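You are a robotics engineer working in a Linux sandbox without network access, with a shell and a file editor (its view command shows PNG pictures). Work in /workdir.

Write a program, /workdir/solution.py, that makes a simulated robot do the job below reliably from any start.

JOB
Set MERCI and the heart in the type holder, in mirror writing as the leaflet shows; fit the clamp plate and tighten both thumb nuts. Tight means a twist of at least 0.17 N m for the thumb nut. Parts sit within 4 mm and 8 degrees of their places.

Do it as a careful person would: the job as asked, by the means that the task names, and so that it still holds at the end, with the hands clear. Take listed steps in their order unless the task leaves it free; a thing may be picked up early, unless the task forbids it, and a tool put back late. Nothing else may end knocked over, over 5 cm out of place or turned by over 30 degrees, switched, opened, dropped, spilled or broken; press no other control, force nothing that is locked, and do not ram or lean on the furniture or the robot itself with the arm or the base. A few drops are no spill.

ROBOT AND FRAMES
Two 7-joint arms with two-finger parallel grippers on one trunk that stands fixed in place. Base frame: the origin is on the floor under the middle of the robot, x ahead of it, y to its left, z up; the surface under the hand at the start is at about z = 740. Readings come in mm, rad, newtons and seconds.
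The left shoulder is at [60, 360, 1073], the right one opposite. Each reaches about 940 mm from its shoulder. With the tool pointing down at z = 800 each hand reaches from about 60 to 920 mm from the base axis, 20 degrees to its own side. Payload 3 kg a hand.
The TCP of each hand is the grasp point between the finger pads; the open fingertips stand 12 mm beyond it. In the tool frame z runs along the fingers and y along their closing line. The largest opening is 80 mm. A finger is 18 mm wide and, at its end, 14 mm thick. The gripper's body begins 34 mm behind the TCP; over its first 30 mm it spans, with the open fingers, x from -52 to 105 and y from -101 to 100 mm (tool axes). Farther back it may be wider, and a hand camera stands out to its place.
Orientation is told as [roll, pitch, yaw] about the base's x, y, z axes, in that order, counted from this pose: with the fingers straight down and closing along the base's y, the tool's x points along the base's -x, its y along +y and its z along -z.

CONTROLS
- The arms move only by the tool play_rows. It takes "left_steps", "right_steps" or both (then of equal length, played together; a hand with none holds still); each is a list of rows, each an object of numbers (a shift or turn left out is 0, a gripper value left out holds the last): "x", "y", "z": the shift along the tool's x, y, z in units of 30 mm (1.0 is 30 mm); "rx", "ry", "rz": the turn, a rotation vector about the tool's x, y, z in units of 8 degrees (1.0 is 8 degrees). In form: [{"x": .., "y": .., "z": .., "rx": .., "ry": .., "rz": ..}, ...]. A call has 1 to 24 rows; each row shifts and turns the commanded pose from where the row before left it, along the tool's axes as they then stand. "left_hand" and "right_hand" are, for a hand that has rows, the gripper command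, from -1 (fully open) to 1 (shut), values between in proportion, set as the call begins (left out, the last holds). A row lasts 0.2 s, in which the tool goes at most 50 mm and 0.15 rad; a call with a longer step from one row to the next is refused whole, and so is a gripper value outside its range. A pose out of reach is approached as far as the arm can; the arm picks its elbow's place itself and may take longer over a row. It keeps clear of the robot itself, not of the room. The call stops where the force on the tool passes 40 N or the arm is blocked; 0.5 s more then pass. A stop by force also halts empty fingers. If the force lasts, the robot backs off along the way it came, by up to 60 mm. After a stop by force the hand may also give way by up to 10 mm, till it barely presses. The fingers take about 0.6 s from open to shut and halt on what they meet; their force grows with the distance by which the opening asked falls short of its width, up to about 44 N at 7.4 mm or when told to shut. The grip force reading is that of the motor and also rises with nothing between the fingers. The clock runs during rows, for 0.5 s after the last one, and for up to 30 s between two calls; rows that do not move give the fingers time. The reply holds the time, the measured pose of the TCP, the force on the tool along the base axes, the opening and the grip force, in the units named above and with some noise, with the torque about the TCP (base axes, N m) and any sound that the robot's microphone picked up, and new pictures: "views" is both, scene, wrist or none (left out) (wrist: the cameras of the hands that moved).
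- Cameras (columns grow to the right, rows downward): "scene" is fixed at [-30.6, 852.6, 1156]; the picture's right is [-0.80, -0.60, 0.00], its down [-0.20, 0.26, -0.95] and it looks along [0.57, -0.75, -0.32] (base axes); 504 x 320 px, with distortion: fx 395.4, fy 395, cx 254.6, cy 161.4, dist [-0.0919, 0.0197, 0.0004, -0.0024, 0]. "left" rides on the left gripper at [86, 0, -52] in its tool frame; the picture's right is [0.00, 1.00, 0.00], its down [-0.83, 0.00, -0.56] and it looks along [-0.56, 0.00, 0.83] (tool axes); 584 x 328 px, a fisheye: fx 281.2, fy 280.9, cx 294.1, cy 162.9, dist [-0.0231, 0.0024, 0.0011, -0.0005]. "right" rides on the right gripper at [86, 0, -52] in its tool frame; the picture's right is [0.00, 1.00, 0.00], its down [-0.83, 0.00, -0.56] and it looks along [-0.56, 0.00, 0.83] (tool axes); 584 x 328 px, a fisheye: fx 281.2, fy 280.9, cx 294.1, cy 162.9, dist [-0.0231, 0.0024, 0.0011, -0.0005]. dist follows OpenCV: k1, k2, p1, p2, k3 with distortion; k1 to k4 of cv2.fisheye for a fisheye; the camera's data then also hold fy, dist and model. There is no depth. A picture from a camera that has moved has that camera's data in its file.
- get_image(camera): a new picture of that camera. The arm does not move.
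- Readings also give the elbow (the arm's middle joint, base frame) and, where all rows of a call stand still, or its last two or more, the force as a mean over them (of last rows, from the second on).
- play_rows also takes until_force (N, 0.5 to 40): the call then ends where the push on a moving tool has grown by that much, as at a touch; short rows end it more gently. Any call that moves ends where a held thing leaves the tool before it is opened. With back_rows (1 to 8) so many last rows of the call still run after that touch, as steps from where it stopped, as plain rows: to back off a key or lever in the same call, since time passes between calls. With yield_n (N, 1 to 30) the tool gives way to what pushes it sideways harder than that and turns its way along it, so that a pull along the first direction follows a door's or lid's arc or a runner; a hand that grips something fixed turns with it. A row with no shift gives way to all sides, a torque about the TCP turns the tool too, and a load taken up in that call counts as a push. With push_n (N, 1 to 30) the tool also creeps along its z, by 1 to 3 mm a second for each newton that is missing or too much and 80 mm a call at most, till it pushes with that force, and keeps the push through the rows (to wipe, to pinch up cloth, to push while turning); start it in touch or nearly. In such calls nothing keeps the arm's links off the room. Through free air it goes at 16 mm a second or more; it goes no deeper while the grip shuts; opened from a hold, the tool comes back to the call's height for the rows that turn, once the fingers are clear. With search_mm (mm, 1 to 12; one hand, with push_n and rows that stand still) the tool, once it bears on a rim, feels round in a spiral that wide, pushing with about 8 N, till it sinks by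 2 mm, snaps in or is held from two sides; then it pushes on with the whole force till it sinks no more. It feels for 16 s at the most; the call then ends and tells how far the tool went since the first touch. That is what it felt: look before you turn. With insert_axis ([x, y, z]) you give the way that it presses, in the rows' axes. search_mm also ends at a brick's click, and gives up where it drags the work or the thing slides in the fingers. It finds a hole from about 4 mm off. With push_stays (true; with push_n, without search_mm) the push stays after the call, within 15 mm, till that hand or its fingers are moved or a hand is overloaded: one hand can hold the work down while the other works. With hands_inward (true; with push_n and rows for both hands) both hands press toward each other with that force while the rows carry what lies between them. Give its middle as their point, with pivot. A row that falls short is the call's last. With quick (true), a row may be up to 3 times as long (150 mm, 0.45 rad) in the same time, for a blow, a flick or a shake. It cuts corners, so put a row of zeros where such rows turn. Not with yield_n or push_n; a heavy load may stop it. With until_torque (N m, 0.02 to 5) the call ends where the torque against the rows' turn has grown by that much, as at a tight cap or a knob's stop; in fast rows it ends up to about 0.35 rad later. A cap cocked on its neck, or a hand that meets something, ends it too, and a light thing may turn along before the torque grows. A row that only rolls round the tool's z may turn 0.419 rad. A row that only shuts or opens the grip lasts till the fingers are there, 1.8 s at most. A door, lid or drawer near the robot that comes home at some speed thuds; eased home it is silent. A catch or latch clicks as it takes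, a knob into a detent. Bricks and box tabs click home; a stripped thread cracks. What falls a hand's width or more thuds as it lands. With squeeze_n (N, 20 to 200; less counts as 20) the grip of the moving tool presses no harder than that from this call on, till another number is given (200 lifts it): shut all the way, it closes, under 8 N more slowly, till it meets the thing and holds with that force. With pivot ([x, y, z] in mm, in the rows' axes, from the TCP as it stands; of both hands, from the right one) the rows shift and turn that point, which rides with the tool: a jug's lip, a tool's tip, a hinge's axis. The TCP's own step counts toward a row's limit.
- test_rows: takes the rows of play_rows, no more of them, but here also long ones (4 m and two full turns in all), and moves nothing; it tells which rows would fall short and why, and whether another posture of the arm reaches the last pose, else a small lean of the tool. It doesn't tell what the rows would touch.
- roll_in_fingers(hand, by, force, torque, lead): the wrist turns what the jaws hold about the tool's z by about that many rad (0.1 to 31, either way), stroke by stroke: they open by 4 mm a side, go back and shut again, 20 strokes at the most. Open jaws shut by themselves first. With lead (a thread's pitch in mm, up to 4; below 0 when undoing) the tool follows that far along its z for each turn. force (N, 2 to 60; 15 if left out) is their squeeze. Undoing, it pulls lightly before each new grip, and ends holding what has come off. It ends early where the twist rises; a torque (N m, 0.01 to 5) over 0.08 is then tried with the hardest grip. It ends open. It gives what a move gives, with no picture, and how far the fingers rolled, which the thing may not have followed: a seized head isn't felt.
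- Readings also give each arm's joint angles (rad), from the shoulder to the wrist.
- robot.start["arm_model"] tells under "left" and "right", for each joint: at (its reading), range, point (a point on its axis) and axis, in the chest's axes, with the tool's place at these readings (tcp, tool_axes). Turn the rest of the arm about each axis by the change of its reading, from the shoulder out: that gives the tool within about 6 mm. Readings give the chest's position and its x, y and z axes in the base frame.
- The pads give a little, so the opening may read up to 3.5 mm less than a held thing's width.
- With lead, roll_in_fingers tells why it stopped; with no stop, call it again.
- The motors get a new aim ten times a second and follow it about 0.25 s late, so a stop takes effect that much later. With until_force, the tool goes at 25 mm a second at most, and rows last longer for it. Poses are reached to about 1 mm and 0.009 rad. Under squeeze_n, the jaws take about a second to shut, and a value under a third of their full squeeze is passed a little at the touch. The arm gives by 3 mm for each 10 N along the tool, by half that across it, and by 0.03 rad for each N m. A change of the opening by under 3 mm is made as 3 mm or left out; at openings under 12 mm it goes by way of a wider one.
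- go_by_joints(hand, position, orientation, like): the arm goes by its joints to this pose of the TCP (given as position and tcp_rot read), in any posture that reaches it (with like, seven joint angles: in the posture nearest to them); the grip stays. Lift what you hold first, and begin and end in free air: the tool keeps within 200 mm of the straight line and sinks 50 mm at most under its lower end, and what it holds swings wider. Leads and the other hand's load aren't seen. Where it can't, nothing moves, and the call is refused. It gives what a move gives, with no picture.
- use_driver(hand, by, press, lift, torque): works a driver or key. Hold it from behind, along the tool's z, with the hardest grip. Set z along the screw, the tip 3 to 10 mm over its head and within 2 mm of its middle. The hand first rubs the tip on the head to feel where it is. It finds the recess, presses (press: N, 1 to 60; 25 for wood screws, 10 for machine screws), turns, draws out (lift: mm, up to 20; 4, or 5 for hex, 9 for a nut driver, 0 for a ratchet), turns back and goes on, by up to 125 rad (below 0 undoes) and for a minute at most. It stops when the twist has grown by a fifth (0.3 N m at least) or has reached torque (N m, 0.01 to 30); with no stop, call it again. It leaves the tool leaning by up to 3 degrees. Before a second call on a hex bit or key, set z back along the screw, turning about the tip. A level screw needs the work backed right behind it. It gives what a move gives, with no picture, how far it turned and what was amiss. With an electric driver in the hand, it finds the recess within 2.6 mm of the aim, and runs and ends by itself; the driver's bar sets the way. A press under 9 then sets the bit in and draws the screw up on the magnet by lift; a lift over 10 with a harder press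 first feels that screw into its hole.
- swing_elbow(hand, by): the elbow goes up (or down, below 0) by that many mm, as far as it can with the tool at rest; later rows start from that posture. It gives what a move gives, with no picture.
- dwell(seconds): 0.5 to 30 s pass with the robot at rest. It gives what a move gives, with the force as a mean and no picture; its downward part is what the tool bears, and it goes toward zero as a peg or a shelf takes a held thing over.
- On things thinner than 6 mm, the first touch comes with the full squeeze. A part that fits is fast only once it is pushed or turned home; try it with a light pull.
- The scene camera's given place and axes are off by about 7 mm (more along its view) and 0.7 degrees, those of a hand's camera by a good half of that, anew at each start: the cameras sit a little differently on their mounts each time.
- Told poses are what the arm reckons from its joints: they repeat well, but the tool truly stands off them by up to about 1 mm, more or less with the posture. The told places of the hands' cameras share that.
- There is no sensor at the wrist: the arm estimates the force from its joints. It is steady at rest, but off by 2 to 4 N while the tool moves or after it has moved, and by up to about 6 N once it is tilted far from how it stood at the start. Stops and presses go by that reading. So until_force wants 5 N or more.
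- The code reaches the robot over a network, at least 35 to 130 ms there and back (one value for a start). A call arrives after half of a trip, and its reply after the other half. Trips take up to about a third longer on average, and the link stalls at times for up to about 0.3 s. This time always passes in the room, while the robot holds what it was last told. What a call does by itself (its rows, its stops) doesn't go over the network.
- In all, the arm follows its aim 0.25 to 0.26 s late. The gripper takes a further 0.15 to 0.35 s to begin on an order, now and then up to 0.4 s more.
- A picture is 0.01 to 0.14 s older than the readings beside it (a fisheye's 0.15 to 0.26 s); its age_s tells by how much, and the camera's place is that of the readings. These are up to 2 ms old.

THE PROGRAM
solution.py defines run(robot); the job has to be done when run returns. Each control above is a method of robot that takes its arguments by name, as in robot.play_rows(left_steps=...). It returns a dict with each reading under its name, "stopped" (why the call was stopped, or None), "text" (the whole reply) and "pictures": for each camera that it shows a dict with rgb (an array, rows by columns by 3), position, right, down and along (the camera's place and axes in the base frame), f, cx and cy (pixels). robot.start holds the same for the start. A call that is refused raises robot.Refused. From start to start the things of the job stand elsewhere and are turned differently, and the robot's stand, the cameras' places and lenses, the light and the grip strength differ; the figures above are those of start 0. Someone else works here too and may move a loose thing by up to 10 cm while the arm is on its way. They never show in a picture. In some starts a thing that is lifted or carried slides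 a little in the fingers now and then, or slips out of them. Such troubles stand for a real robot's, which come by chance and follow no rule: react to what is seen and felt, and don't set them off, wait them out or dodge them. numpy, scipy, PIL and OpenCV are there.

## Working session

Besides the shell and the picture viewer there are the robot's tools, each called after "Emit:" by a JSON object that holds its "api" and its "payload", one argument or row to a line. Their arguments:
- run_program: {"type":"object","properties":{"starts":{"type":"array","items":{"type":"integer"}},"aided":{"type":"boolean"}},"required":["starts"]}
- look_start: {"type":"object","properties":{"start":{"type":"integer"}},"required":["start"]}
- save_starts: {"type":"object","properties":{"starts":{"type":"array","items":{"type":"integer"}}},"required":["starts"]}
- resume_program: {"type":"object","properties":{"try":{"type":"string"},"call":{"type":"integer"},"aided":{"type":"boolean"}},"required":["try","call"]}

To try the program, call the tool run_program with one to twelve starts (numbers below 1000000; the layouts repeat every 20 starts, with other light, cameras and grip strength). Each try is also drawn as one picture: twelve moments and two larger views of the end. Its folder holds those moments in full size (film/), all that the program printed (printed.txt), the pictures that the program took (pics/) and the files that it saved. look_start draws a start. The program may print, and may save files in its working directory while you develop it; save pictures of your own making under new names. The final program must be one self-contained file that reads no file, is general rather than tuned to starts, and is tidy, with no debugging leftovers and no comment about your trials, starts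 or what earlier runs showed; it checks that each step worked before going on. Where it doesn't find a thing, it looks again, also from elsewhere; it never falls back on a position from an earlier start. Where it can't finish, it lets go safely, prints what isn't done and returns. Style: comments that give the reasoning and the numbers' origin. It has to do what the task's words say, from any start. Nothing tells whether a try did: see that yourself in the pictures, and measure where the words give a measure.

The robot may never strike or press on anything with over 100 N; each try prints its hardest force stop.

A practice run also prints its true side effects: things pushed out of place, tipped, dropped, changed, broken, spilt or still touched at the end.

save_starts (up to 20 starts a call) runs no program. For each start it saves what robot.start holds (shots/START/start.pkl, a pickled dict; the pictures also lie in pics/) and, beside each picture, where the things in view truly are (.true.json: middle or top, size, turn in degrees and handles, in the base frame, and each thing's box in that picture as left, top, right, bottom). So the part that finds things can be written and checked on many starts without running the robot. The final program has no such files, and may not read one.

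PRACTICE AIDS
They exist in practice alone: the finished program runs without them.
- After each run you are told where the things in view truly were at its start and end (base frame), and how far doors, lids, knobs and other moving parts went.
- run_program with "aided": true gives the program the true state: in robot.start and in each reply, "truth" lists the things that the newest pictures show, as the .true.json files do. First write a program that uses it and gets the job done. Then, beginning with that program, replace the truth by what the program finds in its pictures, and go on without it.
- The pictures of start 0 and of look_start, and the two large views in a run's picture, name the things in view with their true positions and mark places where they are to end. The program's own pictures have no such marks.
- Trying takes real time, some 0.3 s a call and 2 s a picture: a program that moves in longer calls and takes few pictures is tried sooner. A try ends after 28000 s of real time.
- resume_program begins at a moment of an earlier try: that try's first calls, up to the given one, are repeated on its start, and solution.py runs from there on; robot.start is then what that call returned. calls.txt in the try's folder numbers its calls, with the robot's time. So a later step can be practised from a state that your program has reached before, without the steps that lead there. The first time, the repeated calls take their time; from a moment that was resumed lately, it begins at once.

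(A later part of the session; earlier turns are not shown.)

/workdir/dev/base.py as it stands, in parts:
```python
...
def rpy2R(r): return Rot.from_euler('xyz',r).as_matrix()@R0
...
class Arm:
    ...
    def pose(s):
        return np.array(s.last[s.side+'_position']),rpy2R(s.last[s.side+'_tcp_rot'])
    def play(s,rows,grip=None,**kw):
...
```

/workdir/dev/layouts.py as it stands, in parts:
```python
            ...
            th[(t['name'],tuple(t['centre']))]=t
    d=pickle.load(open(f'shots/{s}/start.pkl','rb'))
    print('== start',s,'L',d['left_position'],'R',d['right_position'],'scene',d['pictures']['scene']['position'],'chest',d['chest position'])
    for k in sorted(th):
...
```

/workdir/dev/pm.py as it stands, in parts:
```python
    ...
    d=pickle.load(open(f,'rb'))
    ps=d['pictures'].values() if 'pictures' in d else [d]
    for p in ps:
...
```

View /workdir/pics/m1.png

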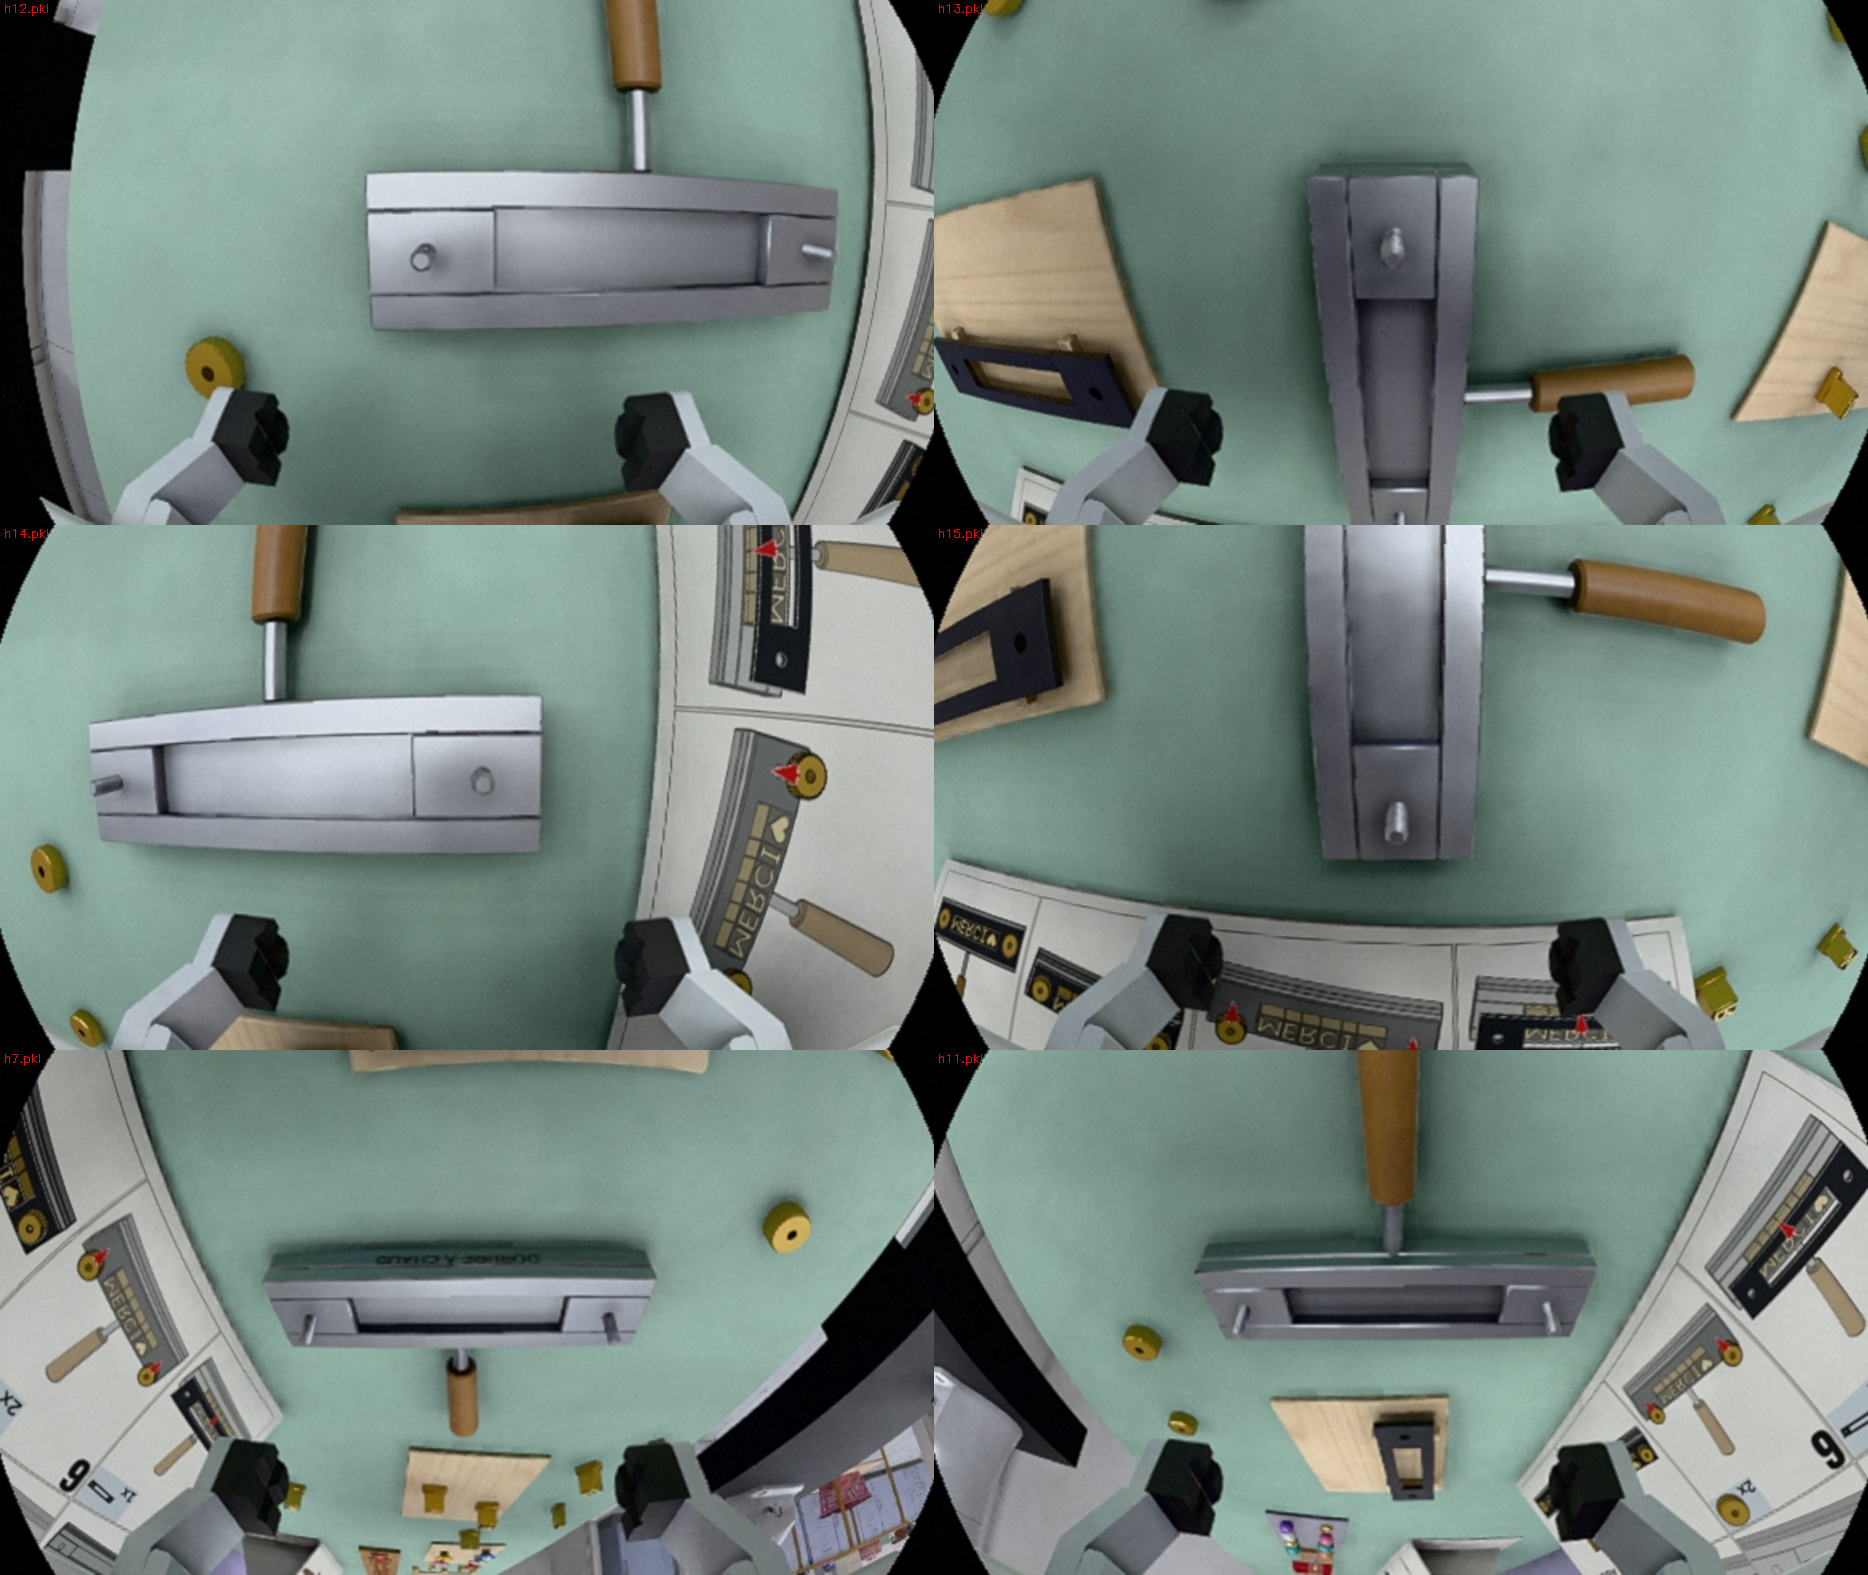

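View /workdir/pics/m2.png

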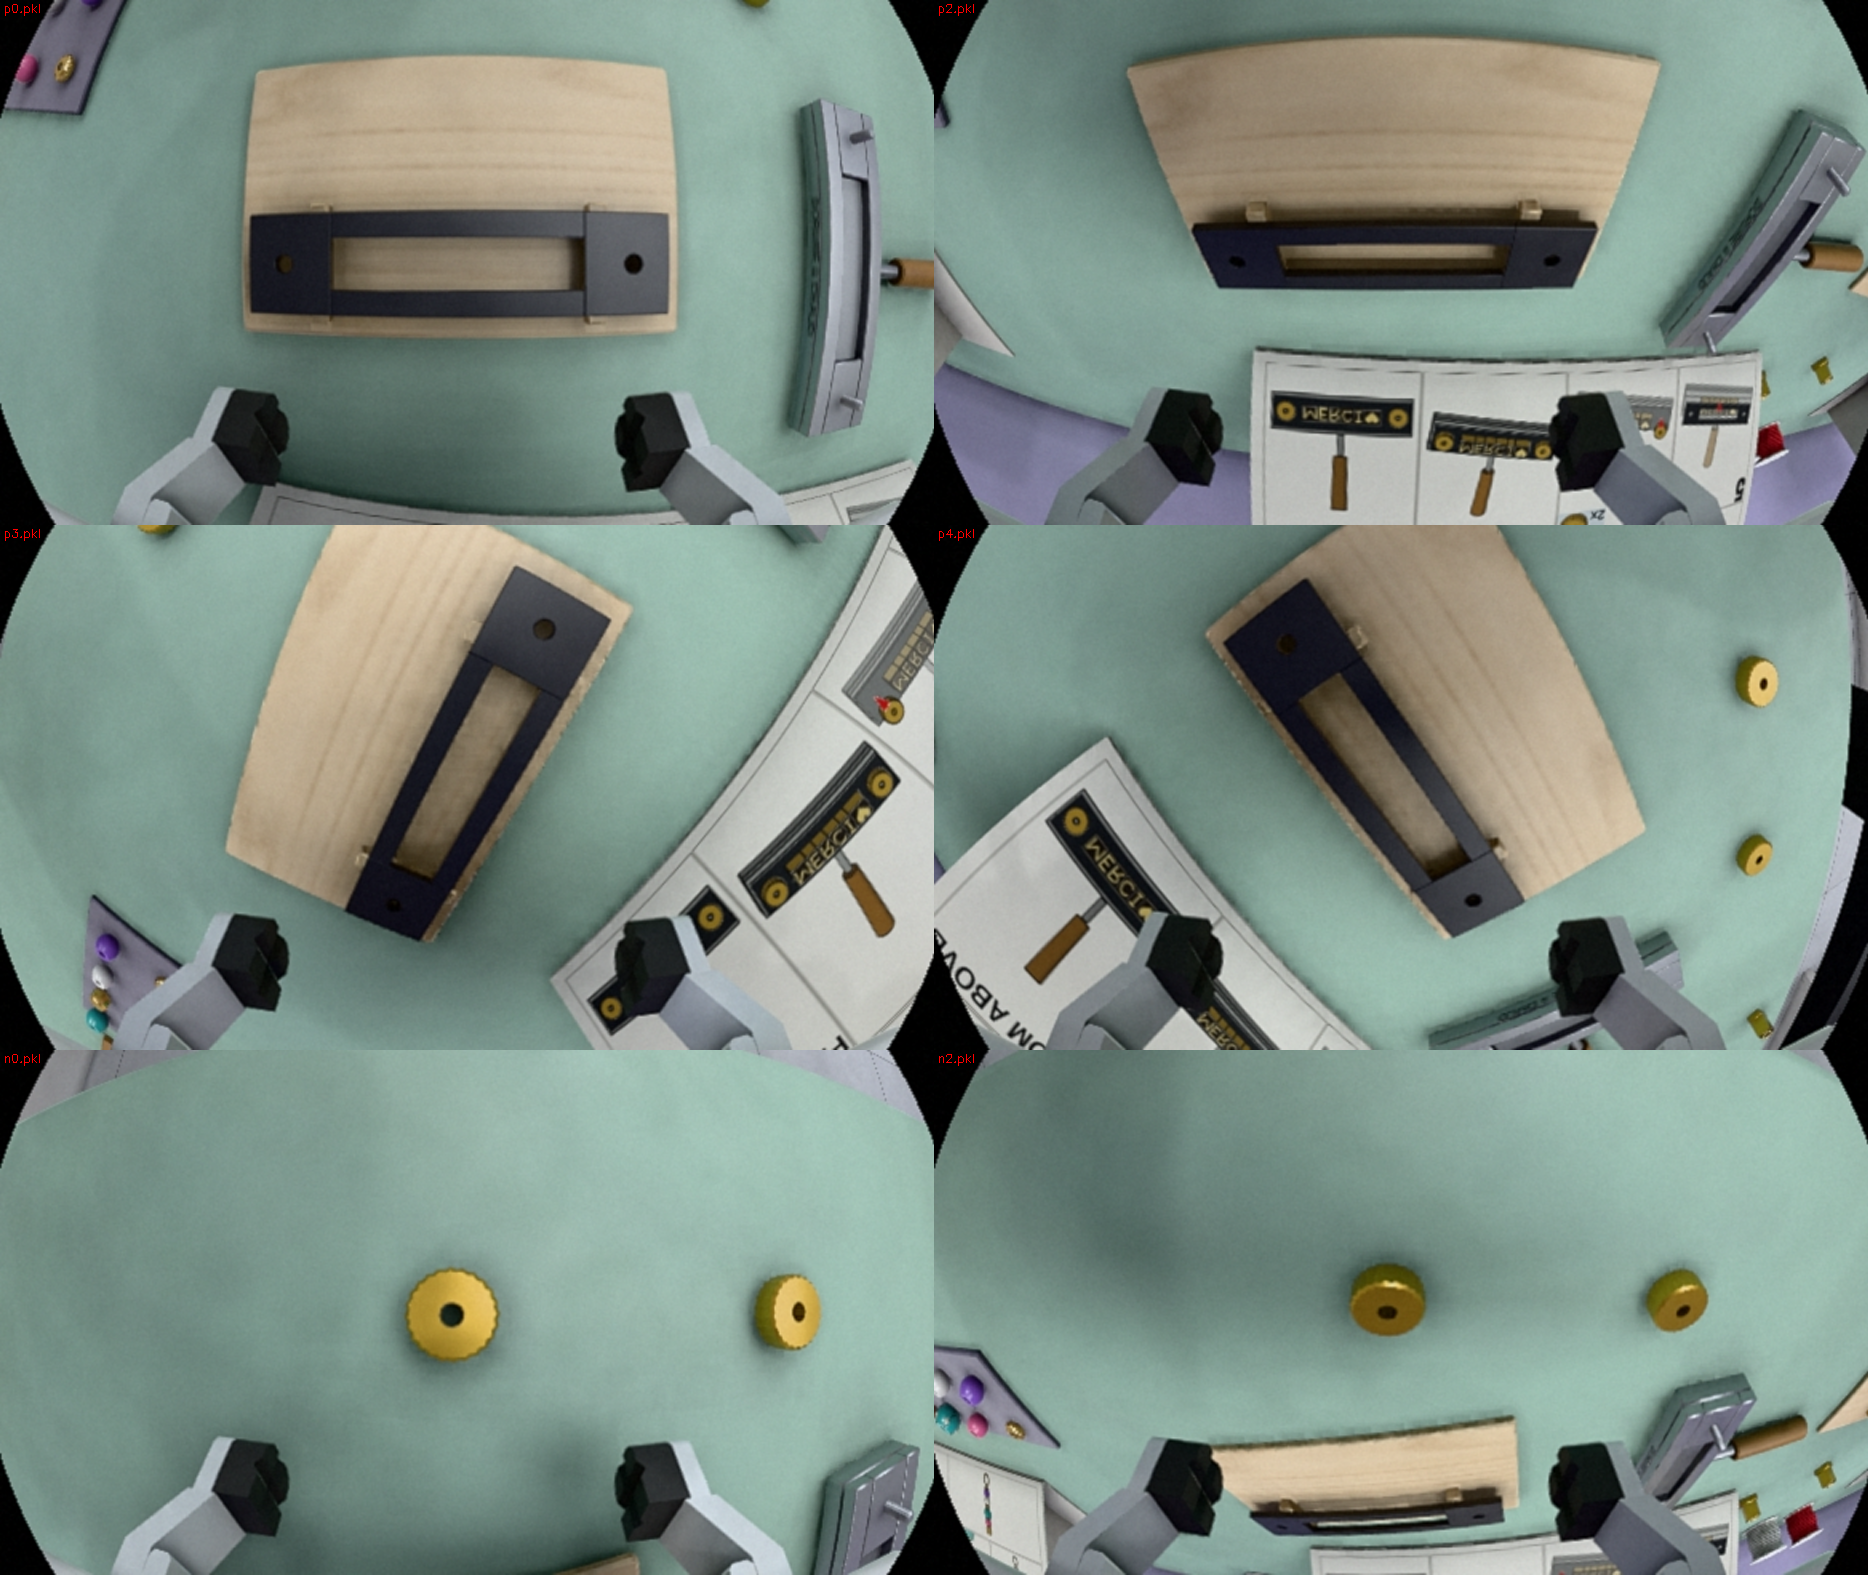

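View /workdir/pics/m3.png

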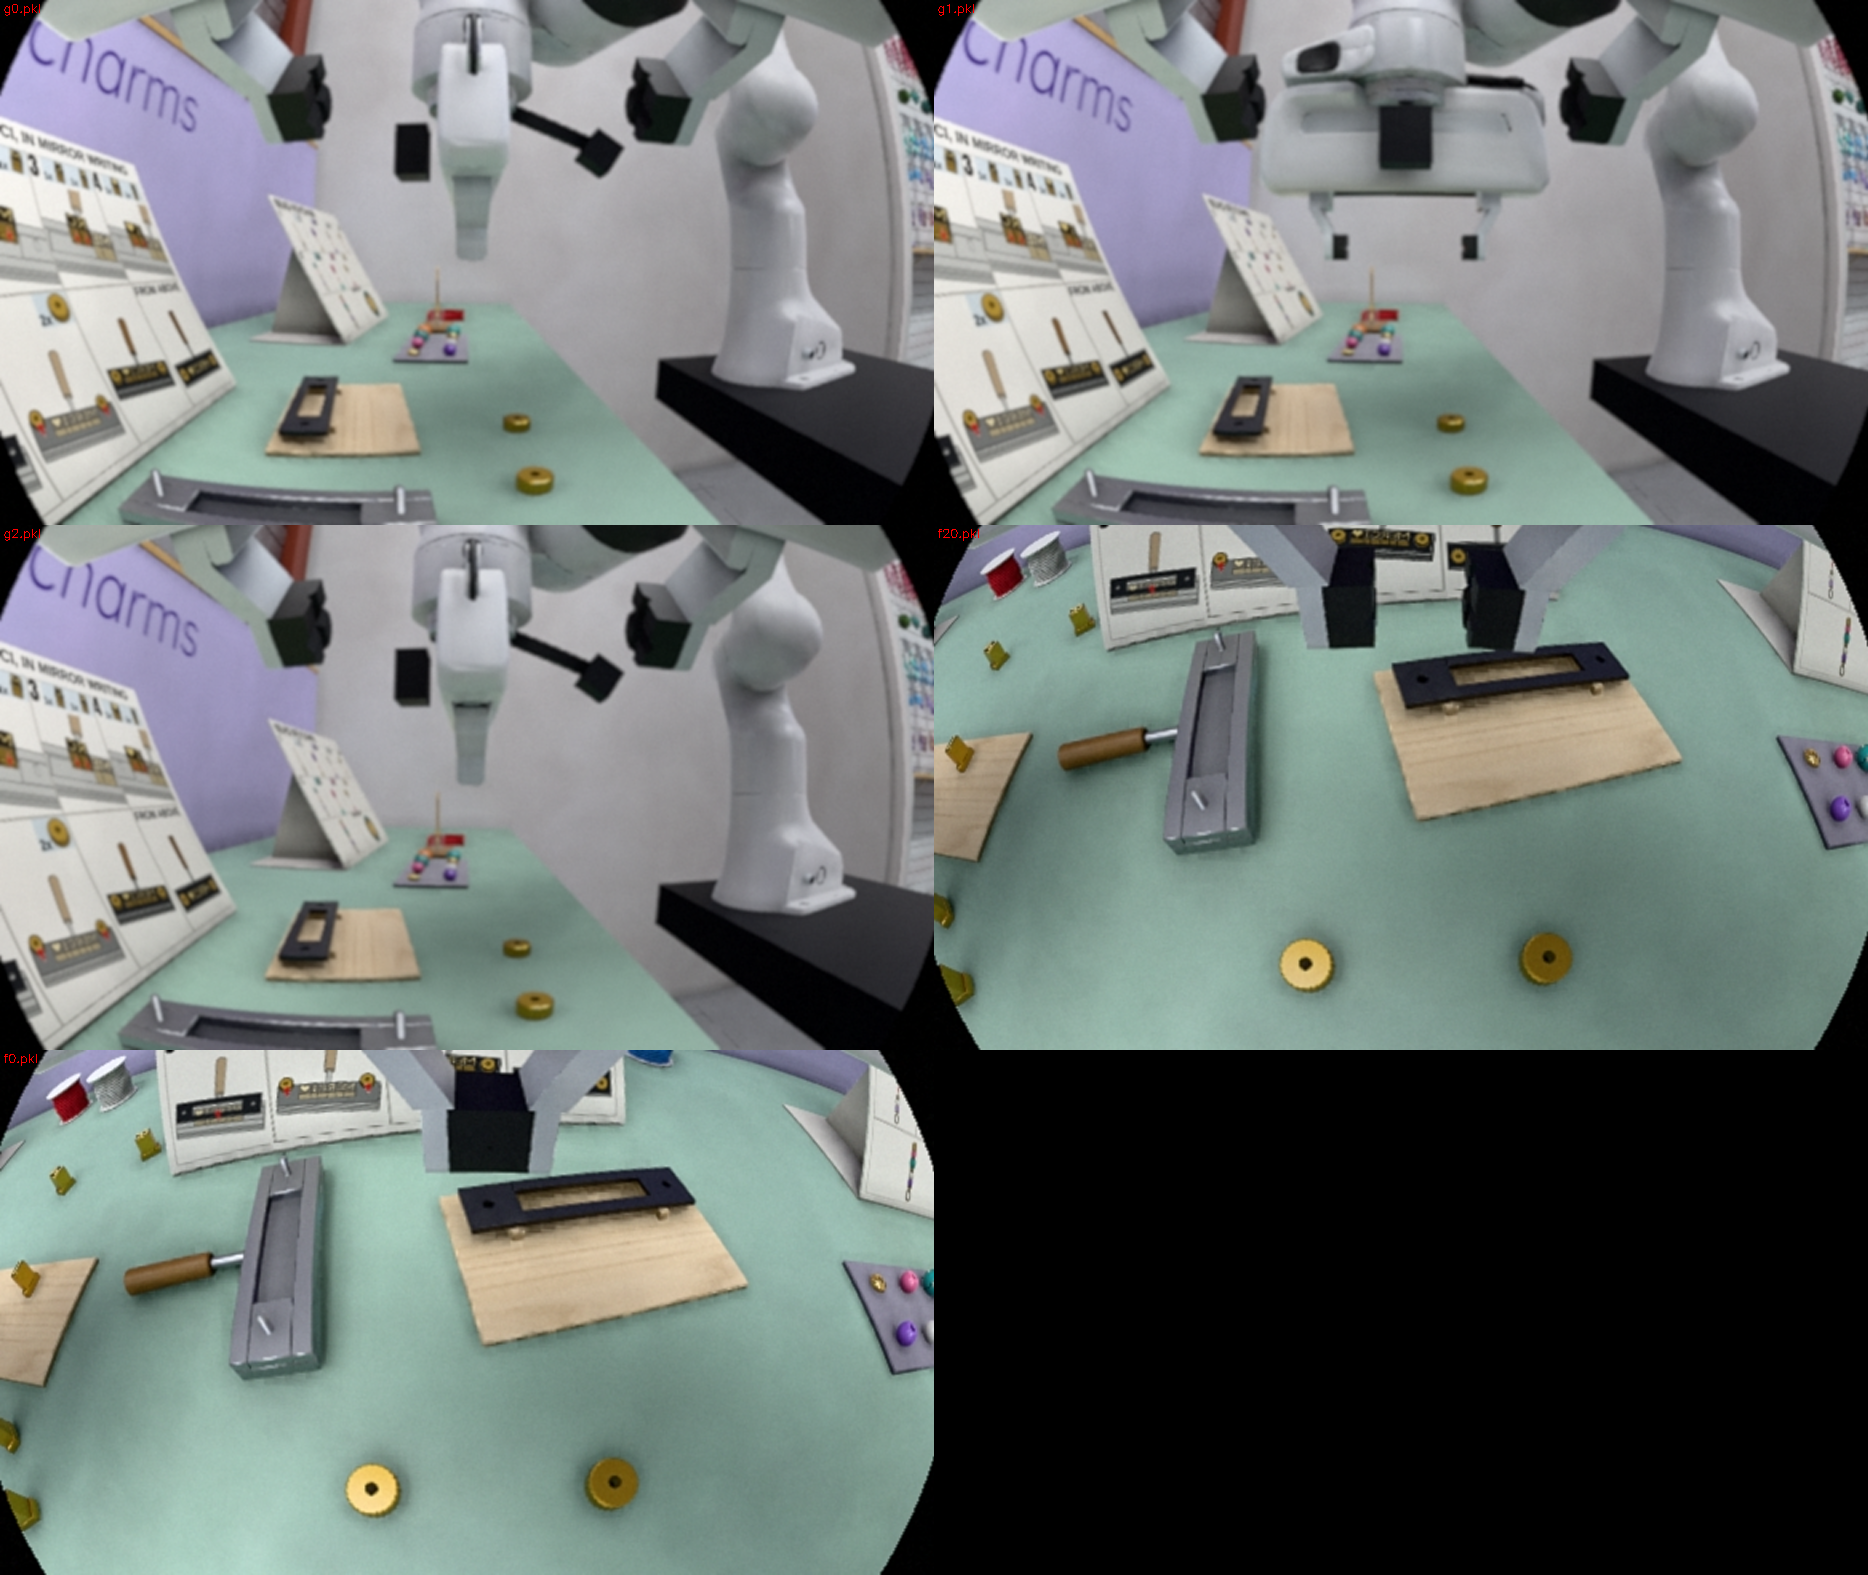

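```bash
cd /workdir; r=runs/004_start1; python3 - <<'E'
import pickle,cv2,numpy as np
r='runs/004_start1/'
names=['sI0','sI1','sI2','sI3','sI4','sR0','sH0','sH1','sH2','sC0','sC1','sC2','sE0','sE1','sE2','sM0','sM1','sM2','sA0','sA1','sA2','sL0','sL1','sL2']
T=[]
for n in names:
    p=pickle.load(open(r+n+'.pkl','rb'))['pictures']['left']
    im=p['rgb'][:,:,::-1]; cx,cy=int(p['cx']),int(p['cy'])
    c=cv2.resize(im[cy-50:cy+40,cx-45:cx+45],None,fx=3.5,fy=3.5,interpolation=cv2.INTER_CUBIC)
    cv2.putText(c,n,(3,12),0,0.5,(0,0,255),1);T.append(c)
cv2.imwrite('pics/m1.png',np.vstack([np.hstack(T[i:i+6]) for i in range(0,24,6)]))
print({k:v for k,v in p.items() if k!='rgb'})
for s in range(20):
    d=pickle.load(open(f'shots/{s}/start.pkl','rb'))
    print(s,[(c,d['pictures'][c]['rgb'].shape,d['pictures'][c]['f'],d['pictures'][c]['cx'],d['pictures'][c]['cy'],d['pictures'][c]['model']) for c in ('left','right')], np.round(d['pictures']['left']['position']-d['left_position'],1), d['pictures']['left']['along'])
E
```

```text
{'position': array([607. , 209. , 875.1]), 'right': array([ 0.0016, -1.    , -0.0016]), 'down': array([-0.825 , -0.0023,  0.5651]), 'along': array([-5.651e-01,  4.000e-04, -8.250e-01]), 'f': 281.2, 'cx': 294.1, 'cy': 162.9, 'fy': 280.9, 'dist': array([-0.0231,  0.0024,  0.0011, -0.0005]), 'model': 'fisheye', 'age_s': 0.225}
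0 [('left', (328, 584, 3), 281.2, 294.1, 162.9, 'fisheye'), ('right', (328, 584, 3), 281.2, 294.1, 162.9, 'fisheye')] [-85.6   0.1  52. ] [ 5.630e-01 -7.000e-04 -8.265e-01]
1 [('left', (328, 584, 3), 281.2, 294.1, 162.9, 'fisheye'), ('right', (328, 584, 3), 281.2, 294.1, 162.9, 'fisheye')] [-85.7  -0.1  52.3] [ 0.562   0.     -0.8272]
2 [('left', (328, 584, 3), 281.2, 294.1, 162.9, 'fisheye'), ('right', (328, 584, 3), 281.2, 294.1, 162.9, 'fisheye')] [-87.   -0.7  52. ] [ 0.5628 -0.0009 -0.8266]
3 [('left', (328, 584, 3), 281.2, 294.1, 162.9, 'fisheye'), ('right', (328, 584, 3), 281.2, 294.1, 162.9, 'fisheye')] [-86.8  -1.1  52. ] [ 5.620e-01  7.000e-04 -8.271e-01]
4 [('left', (328, 584, 3), 281.2, 294.1, 162.9, 'fisheye'), ('right', (328, 584, 3), 281.2, 294.1, 162.9, 'fisheye')] [-85.6  -0.1  52.3] [ 5.615e-01 -5.000e-04 -8.276e-01]
5 [('left', (328, 584, 3), 281.2, 294.1, 162.9, 'fisheye'), ('right', (328, 584, 3), 281.2, 294.1, 162.9, 'fisheye')] [-87.5   0.   51.9] [ 5.624e-01  7.000e-04 -8.269e-01]
6 [('left', (328, 584, 3), 281.2, 294.1, 162.9, 'fisheye'), ('right', (328, 584, 3), 281.2, 294.1, 162.9, 'fisheye')] [-87.1  -0.7  52.1] [ 5.613e-01  1.000e-04 -8.277e-01]
7 [('left', (328, 584, 3), 281.2, 294.1, 162.9, 'fisheye'), ('right', (328, 584, 3), 281.2, 294.1, 162.9, 'fisheye')] [-85.4   0.4  52. ] [ 5.606e-01 -4.000e-04 -8.281e-01]
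8 [('left', (328, 584, 3), 281.2, 294.1, 162.9, 'fisheye'), ('right', (328, 584, 3), 281.2, 294.1, 162.9, 'fisheye')] [-86.9   0.9  52.2] [ 5.605e-01  3.000e-04 -8.281e-01]
9 [('left', (328, 584, 3), 281.2, 294.1, 162.9, 'fisheye'), ('right', (328, 584, 3), 281.2, 294.1, 162.9, 'fisheye')] [-87.1  -0.3  52. ] [ 5.644e-01 -3.000e-04 -8.255e-01]
10 [('left', (328, 584, 3), 281.2, 294.1, 162.9, 'fisheye'), ('right', (328, 584, 3), 281.2, 294.1, 162.9, 'fisheye')] [-86.4   1.4  52.2] [ 5.620e-01 -5.000e-04 -8.271e-01]
11 [('left', (328, 584, 3), 281.2, 294.1, 162.9, 'fisheye'), ('right', (328, 584, 3), 281.2, 294.1, 162.9, 'fisheye')] [-86.3  -0.9  52.3] [ 5.627e-01  7.000e-04 -8.267e-01]
12 [('left', (328, 584, 3), 281.2, 294.1, 162.9, 'fisheye'), ('right', (328, 584, 3), 281.2, 294.1, 162.9, 'fisheye')] [-85.2   0.1  52.5] [ 5.611e-01  1.000e-04 -8.278e-01]
13 [('left', (328, 584, 3), 281.2, 294.1, 162.9, 'fisheye'), ('right', (328, 584, 3), 281.2, 294.1, 162.9, 'fisheye')] [-87.5   0.2  52.2] [ 5.626e-01 -1.000e-04 -8.268e-01]
14 [('left', (328, 584, 3), 281.2, 294.1, 162.9, 'fisheye'), ('right', (328, 584, 3), 281.2, 294.1, 162.9, 'fisheye')] [-87.2  -0.4  51.9] [ 0.5646 -0.0009 -0.8254]
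15 [('left', (328, 584, 3), 281.2, 294.1, 162.9, 'fisheye'), ('right', (328, 584, 3), 281.2, 294.1, 162.9, 'fisheye')] [-85.4   0.5  52.3] [ 5.627e-01  4.000e-04 -8.267e-01]
16 [('left', (328, 584, 3), 281.2, 294.1, 162.9, 'fisheye'), ('right', (328, 584, 3), 281.2, 294.1, 162.9, 'fisheye')] [-86.3  -0.7  51.9] [ 0.5631 -0.0017 -0.8264]
17 [('left', (328, 584, 3), 281.2, 294.1, 162.9, 'fisheye'), ('right', (328, 584, 3), 281.2, 294.1, 162.9, 'fisheye')] [-86.6  -0.9  52.1] [ 0.5625  0.0011 -0.8268]
18 [('left', (328, 584, 3), 281.2, 294.1, 162.9, 'fisheye'), ('right', (328, 584, 3), 281.2, 294.1, 162.9, 'fisheye')] [-86.9  -1.1  52.1] [ 0.5625 -0.0011 -0.8268]
19 [('left', (328, 584, 3), 281.2, 294.1, 162.9, 'fisheye'), ('right', (328, 584, 3), 281.2, 294.1, 162.9, 'fisheye')] [-86.5  -1.1  52.5] [ 0.5602 -0.0017 -0.8283]
```

View /workdir/pics/m1.png

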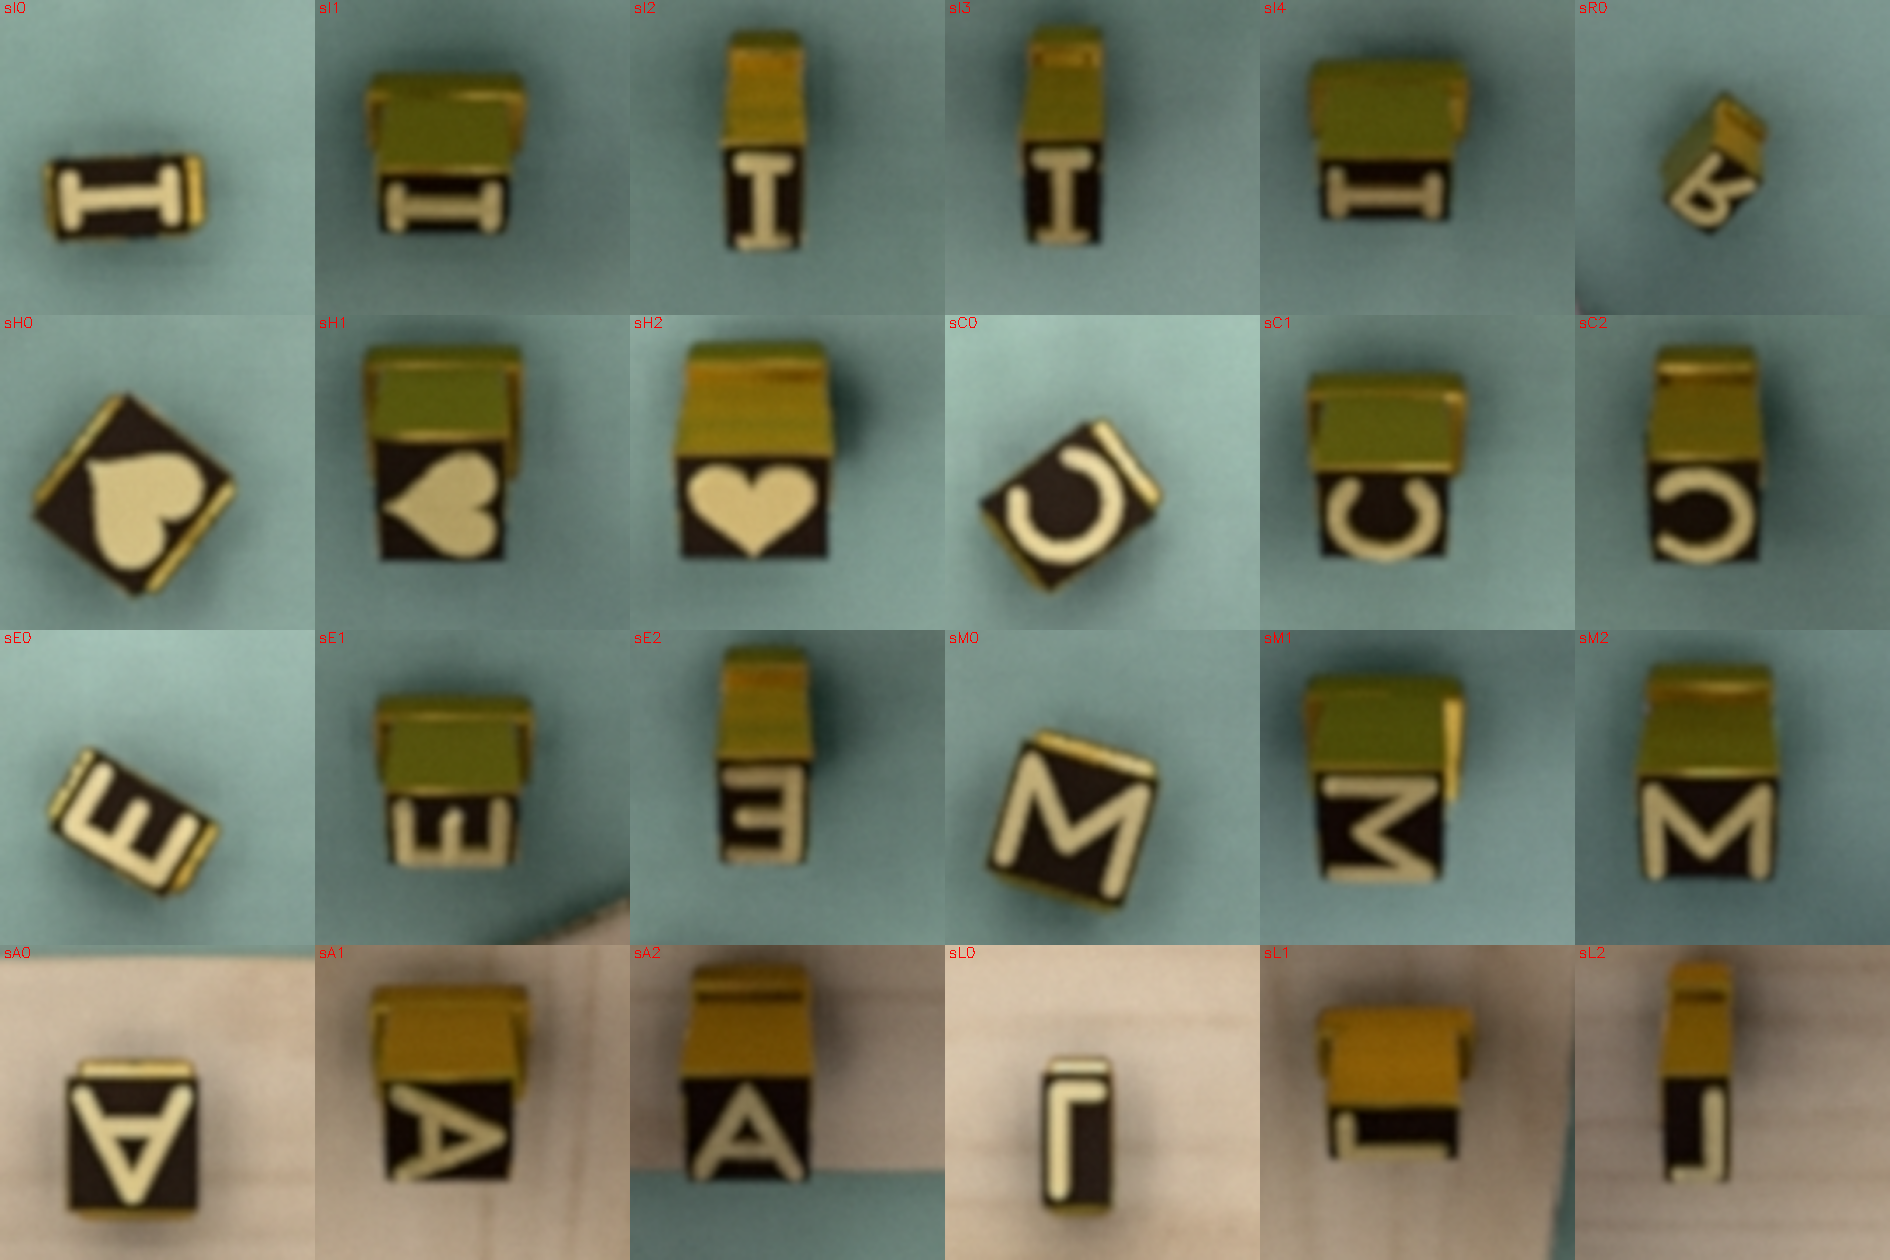

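```bash
cd /workdir; cat > dev/cam.py <<'E'
import numpy as np, cv2, pickle, glob
from scipy.spatial.transform import Rotation as Rot
from base import *
class Cam:
    def __init__(s,p,e=np.zeros(6)):
        s.p=p; s.rgb=p['rgb']
        A=np.array([p['right'],p['down'],p['along']]).T
        u,_,vt=np.linalg.svd(A); s.A0=u@vt; s.c0=np.array(p['position'],float)
        s.f=np.array([p['f'],p['fy']]); s.k=np.array(p['dist']); s.c=np.array([p['cx'],p['cy']]); s.set(e)
    def set(s,e):
        s.A=s.A0@Rot.from_rotvec(e[3:6]).as_matrix(); s.pos=s.c0+s.A0@e[:3]
        s.f=np.array([s.p['f'],s.p['fy']])*(1+(e[6] if len(e)>6 else 0))
        s.c=np.array([s.p['cx'],s.p['cy']])+(e[7:9] if len(e)>7 else 0)
        s.k=np.array(s.p['dist'])+(np.array([e[9],0,0,0]) if len(e)>9 else 0)
    def proj(s,X):
        q=(np.asarray(X,float)-s.pos)@s.A
        r=np.hypot(q[...,0],q[...,1])+1e-12; t=np.arctan2(r,q[...,2]); t2=t*t
        d=t*(1+t2*(s.k[0]+t2*(s.k[1]+t2*(s.k[2]+t2*s.k[3]))))
        return q[...,:2]*(d/r)[...,None]*s.f+s.c
    def ray(s,uv):
        m=(np.asarray(uv,float)-s.c)/s.f; d=np.linalg.norm(m,axis=-1)+1e-12; t=d.copy()
        for _ in range(6):
            t2=t*t; t=d/(1+t2*(s.k[0]+t2*(s.k[1]+t2*(s.k[2]+t2*s.k[3]))))
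        v=np.concatenate([m*(np.sin(t)/d)[...,None],np.cos(t)[...,None]],-1)
        return v@s.A.T
    def onz(s,uv,z):
        v=s.ray(uv); return s.pos+v*((z-s.pos[2])/v[...,2])[...,None]
    def ortho(s,o,ex,ey,w,h,res):
        a=np.arange(-w/2,w/2+1e-6,res); b=np.arange(h/2,-h/2-1e-6,-res)
        X=np.array(o)+a[None,:,None]*np.array(ex)+b[:,None,None]*np.array(ey)
        uv=s.proj(X).astype(np.float32)
        return cv2.remap(s.rgb,uv[...,0],uv[...,1],cv2.INTER_CUBIC)
def load(f,side=None):
    d=pickle.load(open(f,'rb')); side=side or list(d['pictures'])[0]
    return d,side,d['pictures'][side]
E
cat > dev/ba.py <<'E'
import sys; sys.path.insert(0,'dev')
from cam import *
from scipy.optimize import least_squares
side=sys.argv[1]
fs=sorted(glob.glob('runs/003_start1/*.pkl')+glob.glob('runs/004_start1/*.pkl'))
C=[];N=[]
for f in fs:
    d,sd,p=load(f)
    if sd!=side or f.split('/')[-1][:2] in('c4','c5','c6','c7','g1','g2','f2','f0'): continue
    c=Cam(p); R=rpy2R(d[sd+'_tcp_rot']); 
    if len(C)%6==0: print(f,np.round(R.T@(c.c0-d[sd+'_position']),2),np.round(np.degrees(Rot.from_matrix(R.T@c.A0).as_rotvec()),2))
    C.append(c);N.append(f)
sift=cv2.SIFT_create(contrastThreshold=0.02,enable_precise_upscale=True)
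mask=np.full((328,584),255,np.uint8); mask[235:,:200]=0; mask[235:,370:]=0
yy,xx=np.mgrid[:328,:584]; mask[np.hypot(xx-294,yy-163)>280]=0
F=[]
for c in C:
    k,d=sift.detectAndCompute(cv2.cvtColor(c.rgb,cv2.COLOR_RGB2GRAY),mask); 
    ok=[i for i,x in enumerate(k) if x.size<8]
    F.append((np.array([k[i].pt for i in ok]),d[ok]))
M=[]
bf=cv2.BFMatcher()
def epi(a,b,u,v):
    r,s=a.ray(u),b.ray(v); n=np.cross(r,s); nn=np.linalg.norm(n,axis=1); t=b.pos-a.pos
    d1=(np.cross(t,s)*n).sum(1)/nn**2; d2=(np.cross(t,r)*n).sum(1)/nn**2
    return (n@t)/nn/np.sqrt(d1**2+d2**2)*281,d1,d2
for i in range(len(C)):
    for j in range(i):
        if len(F[i][0])<3 or len(F[j][0])<3 or np.linalg.norm(C[i].pos-C[j].pos)<30: continue
        m=[a for a,b in bf.knnMatch(F[i][1],F[j][1],k=2) if a.distance<0.65*b.distance]
        if len(m)<4: continue
        u=F[i][0][[a.queryIdx for a in m]]; v=F[j][0][[a.trainIdx for a in m]]
        e,d1,d2=epi(C[i],C[j],u,v); ok=(abs(e)<12)&(d1>80)&(d2>80)&(d1<1500)
        if ok.sum()>=4: M.append((i,j,u[ok][:40],v[ok][:40]))
print(len(C),len(M),sum(len(m[2]) for m in M))
def res(e):
    for c in C: c.set(e)
    return np.concatenate([epi(C[i],C[j],u,v)[0] for i,j,u,v in M])
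for n in (6,10):
    e=np.zeros(n)
    for sc in (2,0.7,0.3):
        r=least_squares(res,e,loss='cauchy',f_scale=sc,x_scale=np.array([1,1,1,.003,.003,.003,.003,1,1,.003])[:n]); e=r.x
    J=r.jac; sd=np.sqrt(np.diag(np.linalg.inv(J.T@J)))*0.3
    print(np.round(e,4),'\n sd',np.round(sd,4),'med',np.median(abs(res(e))),np.median(abs(res(e*0))))
    if n==6: np.save(f'dev/e1_{side}.npy',e)
E
python3 dev/ba.py right; python3 dev/ba.py left
```

```text
runs/003_start1/a0.pkl [ 85.69   0.42 -51.14] [-26.73 -26.85  87.07]
runs/003_start1/b5.pkl [ 85.54   0.11 -51.75] [-26.83 -26.73  87.09]
runs/003_start1/c3.pkl [ 86.8    0.76 -51.8 ] [-26.78 -26.8   87.04]
runs/004_start1/h13.pkl [ 85.49   0.24 -51.81] [-26.77 -26.71  87.14]
runs/004_start1/h5.pkl [ 86.56  -0.89 -52.28] [-26.83 -26.76  87.04]
runs/004_start1/n1.pkl [ 85.6    0.53 -51.63] [-26.79 -26.78  87.08]
runs/004_start1/p2.pkl [ 8.549e+01  2.000e-02 -5.170e+01] [-26.81 -26.72  87.04]
40 377 6664
[ 5.5452e+00  4.8020e-01  5.0853e+00  1.1000e-03 -1.1000e-03  2.9000e-03] 
 sd [0.0373 0.0257 0.0252 0.0001 0.0001 0.0001] med 0.2454330828545786 2.4719523836614252
[ 5.6018e+00  3.2620e-01  4.9603e+00  2.3000e-03  1.6000e-03  3.0000e-03
  1.0000e-03  7.5130e-01 -5.6420e-01 -1.0000e-03] 
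 sd [4.120e-02 4.000e-02 9.920e-02 4.000e-04 7.000e-04 1.000e-04 4.000e-04
 2.101e-01 1.300e-01 3.000e-04] med 0.24231456601379053 2.4719523836614252
runs/003_start1/d0.pkl [ 85.7   0.1 -52.4] [-26.79 -26.8   87.12]
runs/004_start1/sA1.pkl [ 86.51   0.39 -52.43] [-26.76 -26.81  86.98]
runs/004_start1/sE1.pkl [ 85.66   0.34 -52.17] [-26.71 -26.76  87.02]
runs/004_start1/sI1.pkl [ 8.553e+01 -8.000e-02 -5.230e+01] [-26.72 -26.74  87.03]
runs/004_start1/sL2.pkl [ 87.19  -0.17 -52.45] [-26.79 -26.76  87.08]
29 45 322
[ 3.4347e+00 -1.1319e+00 -8.4213e+00 -6.2000e-03  9.2000e-03 -1.3000e-03] 
 sd [0.1    0.1022 0.1062 0.0006 0.0005 0.0005] med 0.3365091563891378 3.1733140724824267
[ 3.4647e+00 -9.7650e-01 -9.2559e+00 -7.9000e-03  6.5000e-03 -1.3000e-03
  6.8000e-03 -7.2890e-01  7.8140e-01 -2.4000e-03] 
 sd [9.220e-02 1.159e-01 2.608e-01 2.200e-03 3.400e-03 6.000e-04 2.000e-03
 9.323e-01 5.762e-01 1.400e-03] med 0.3095035062269566 3.1733140724824267
```

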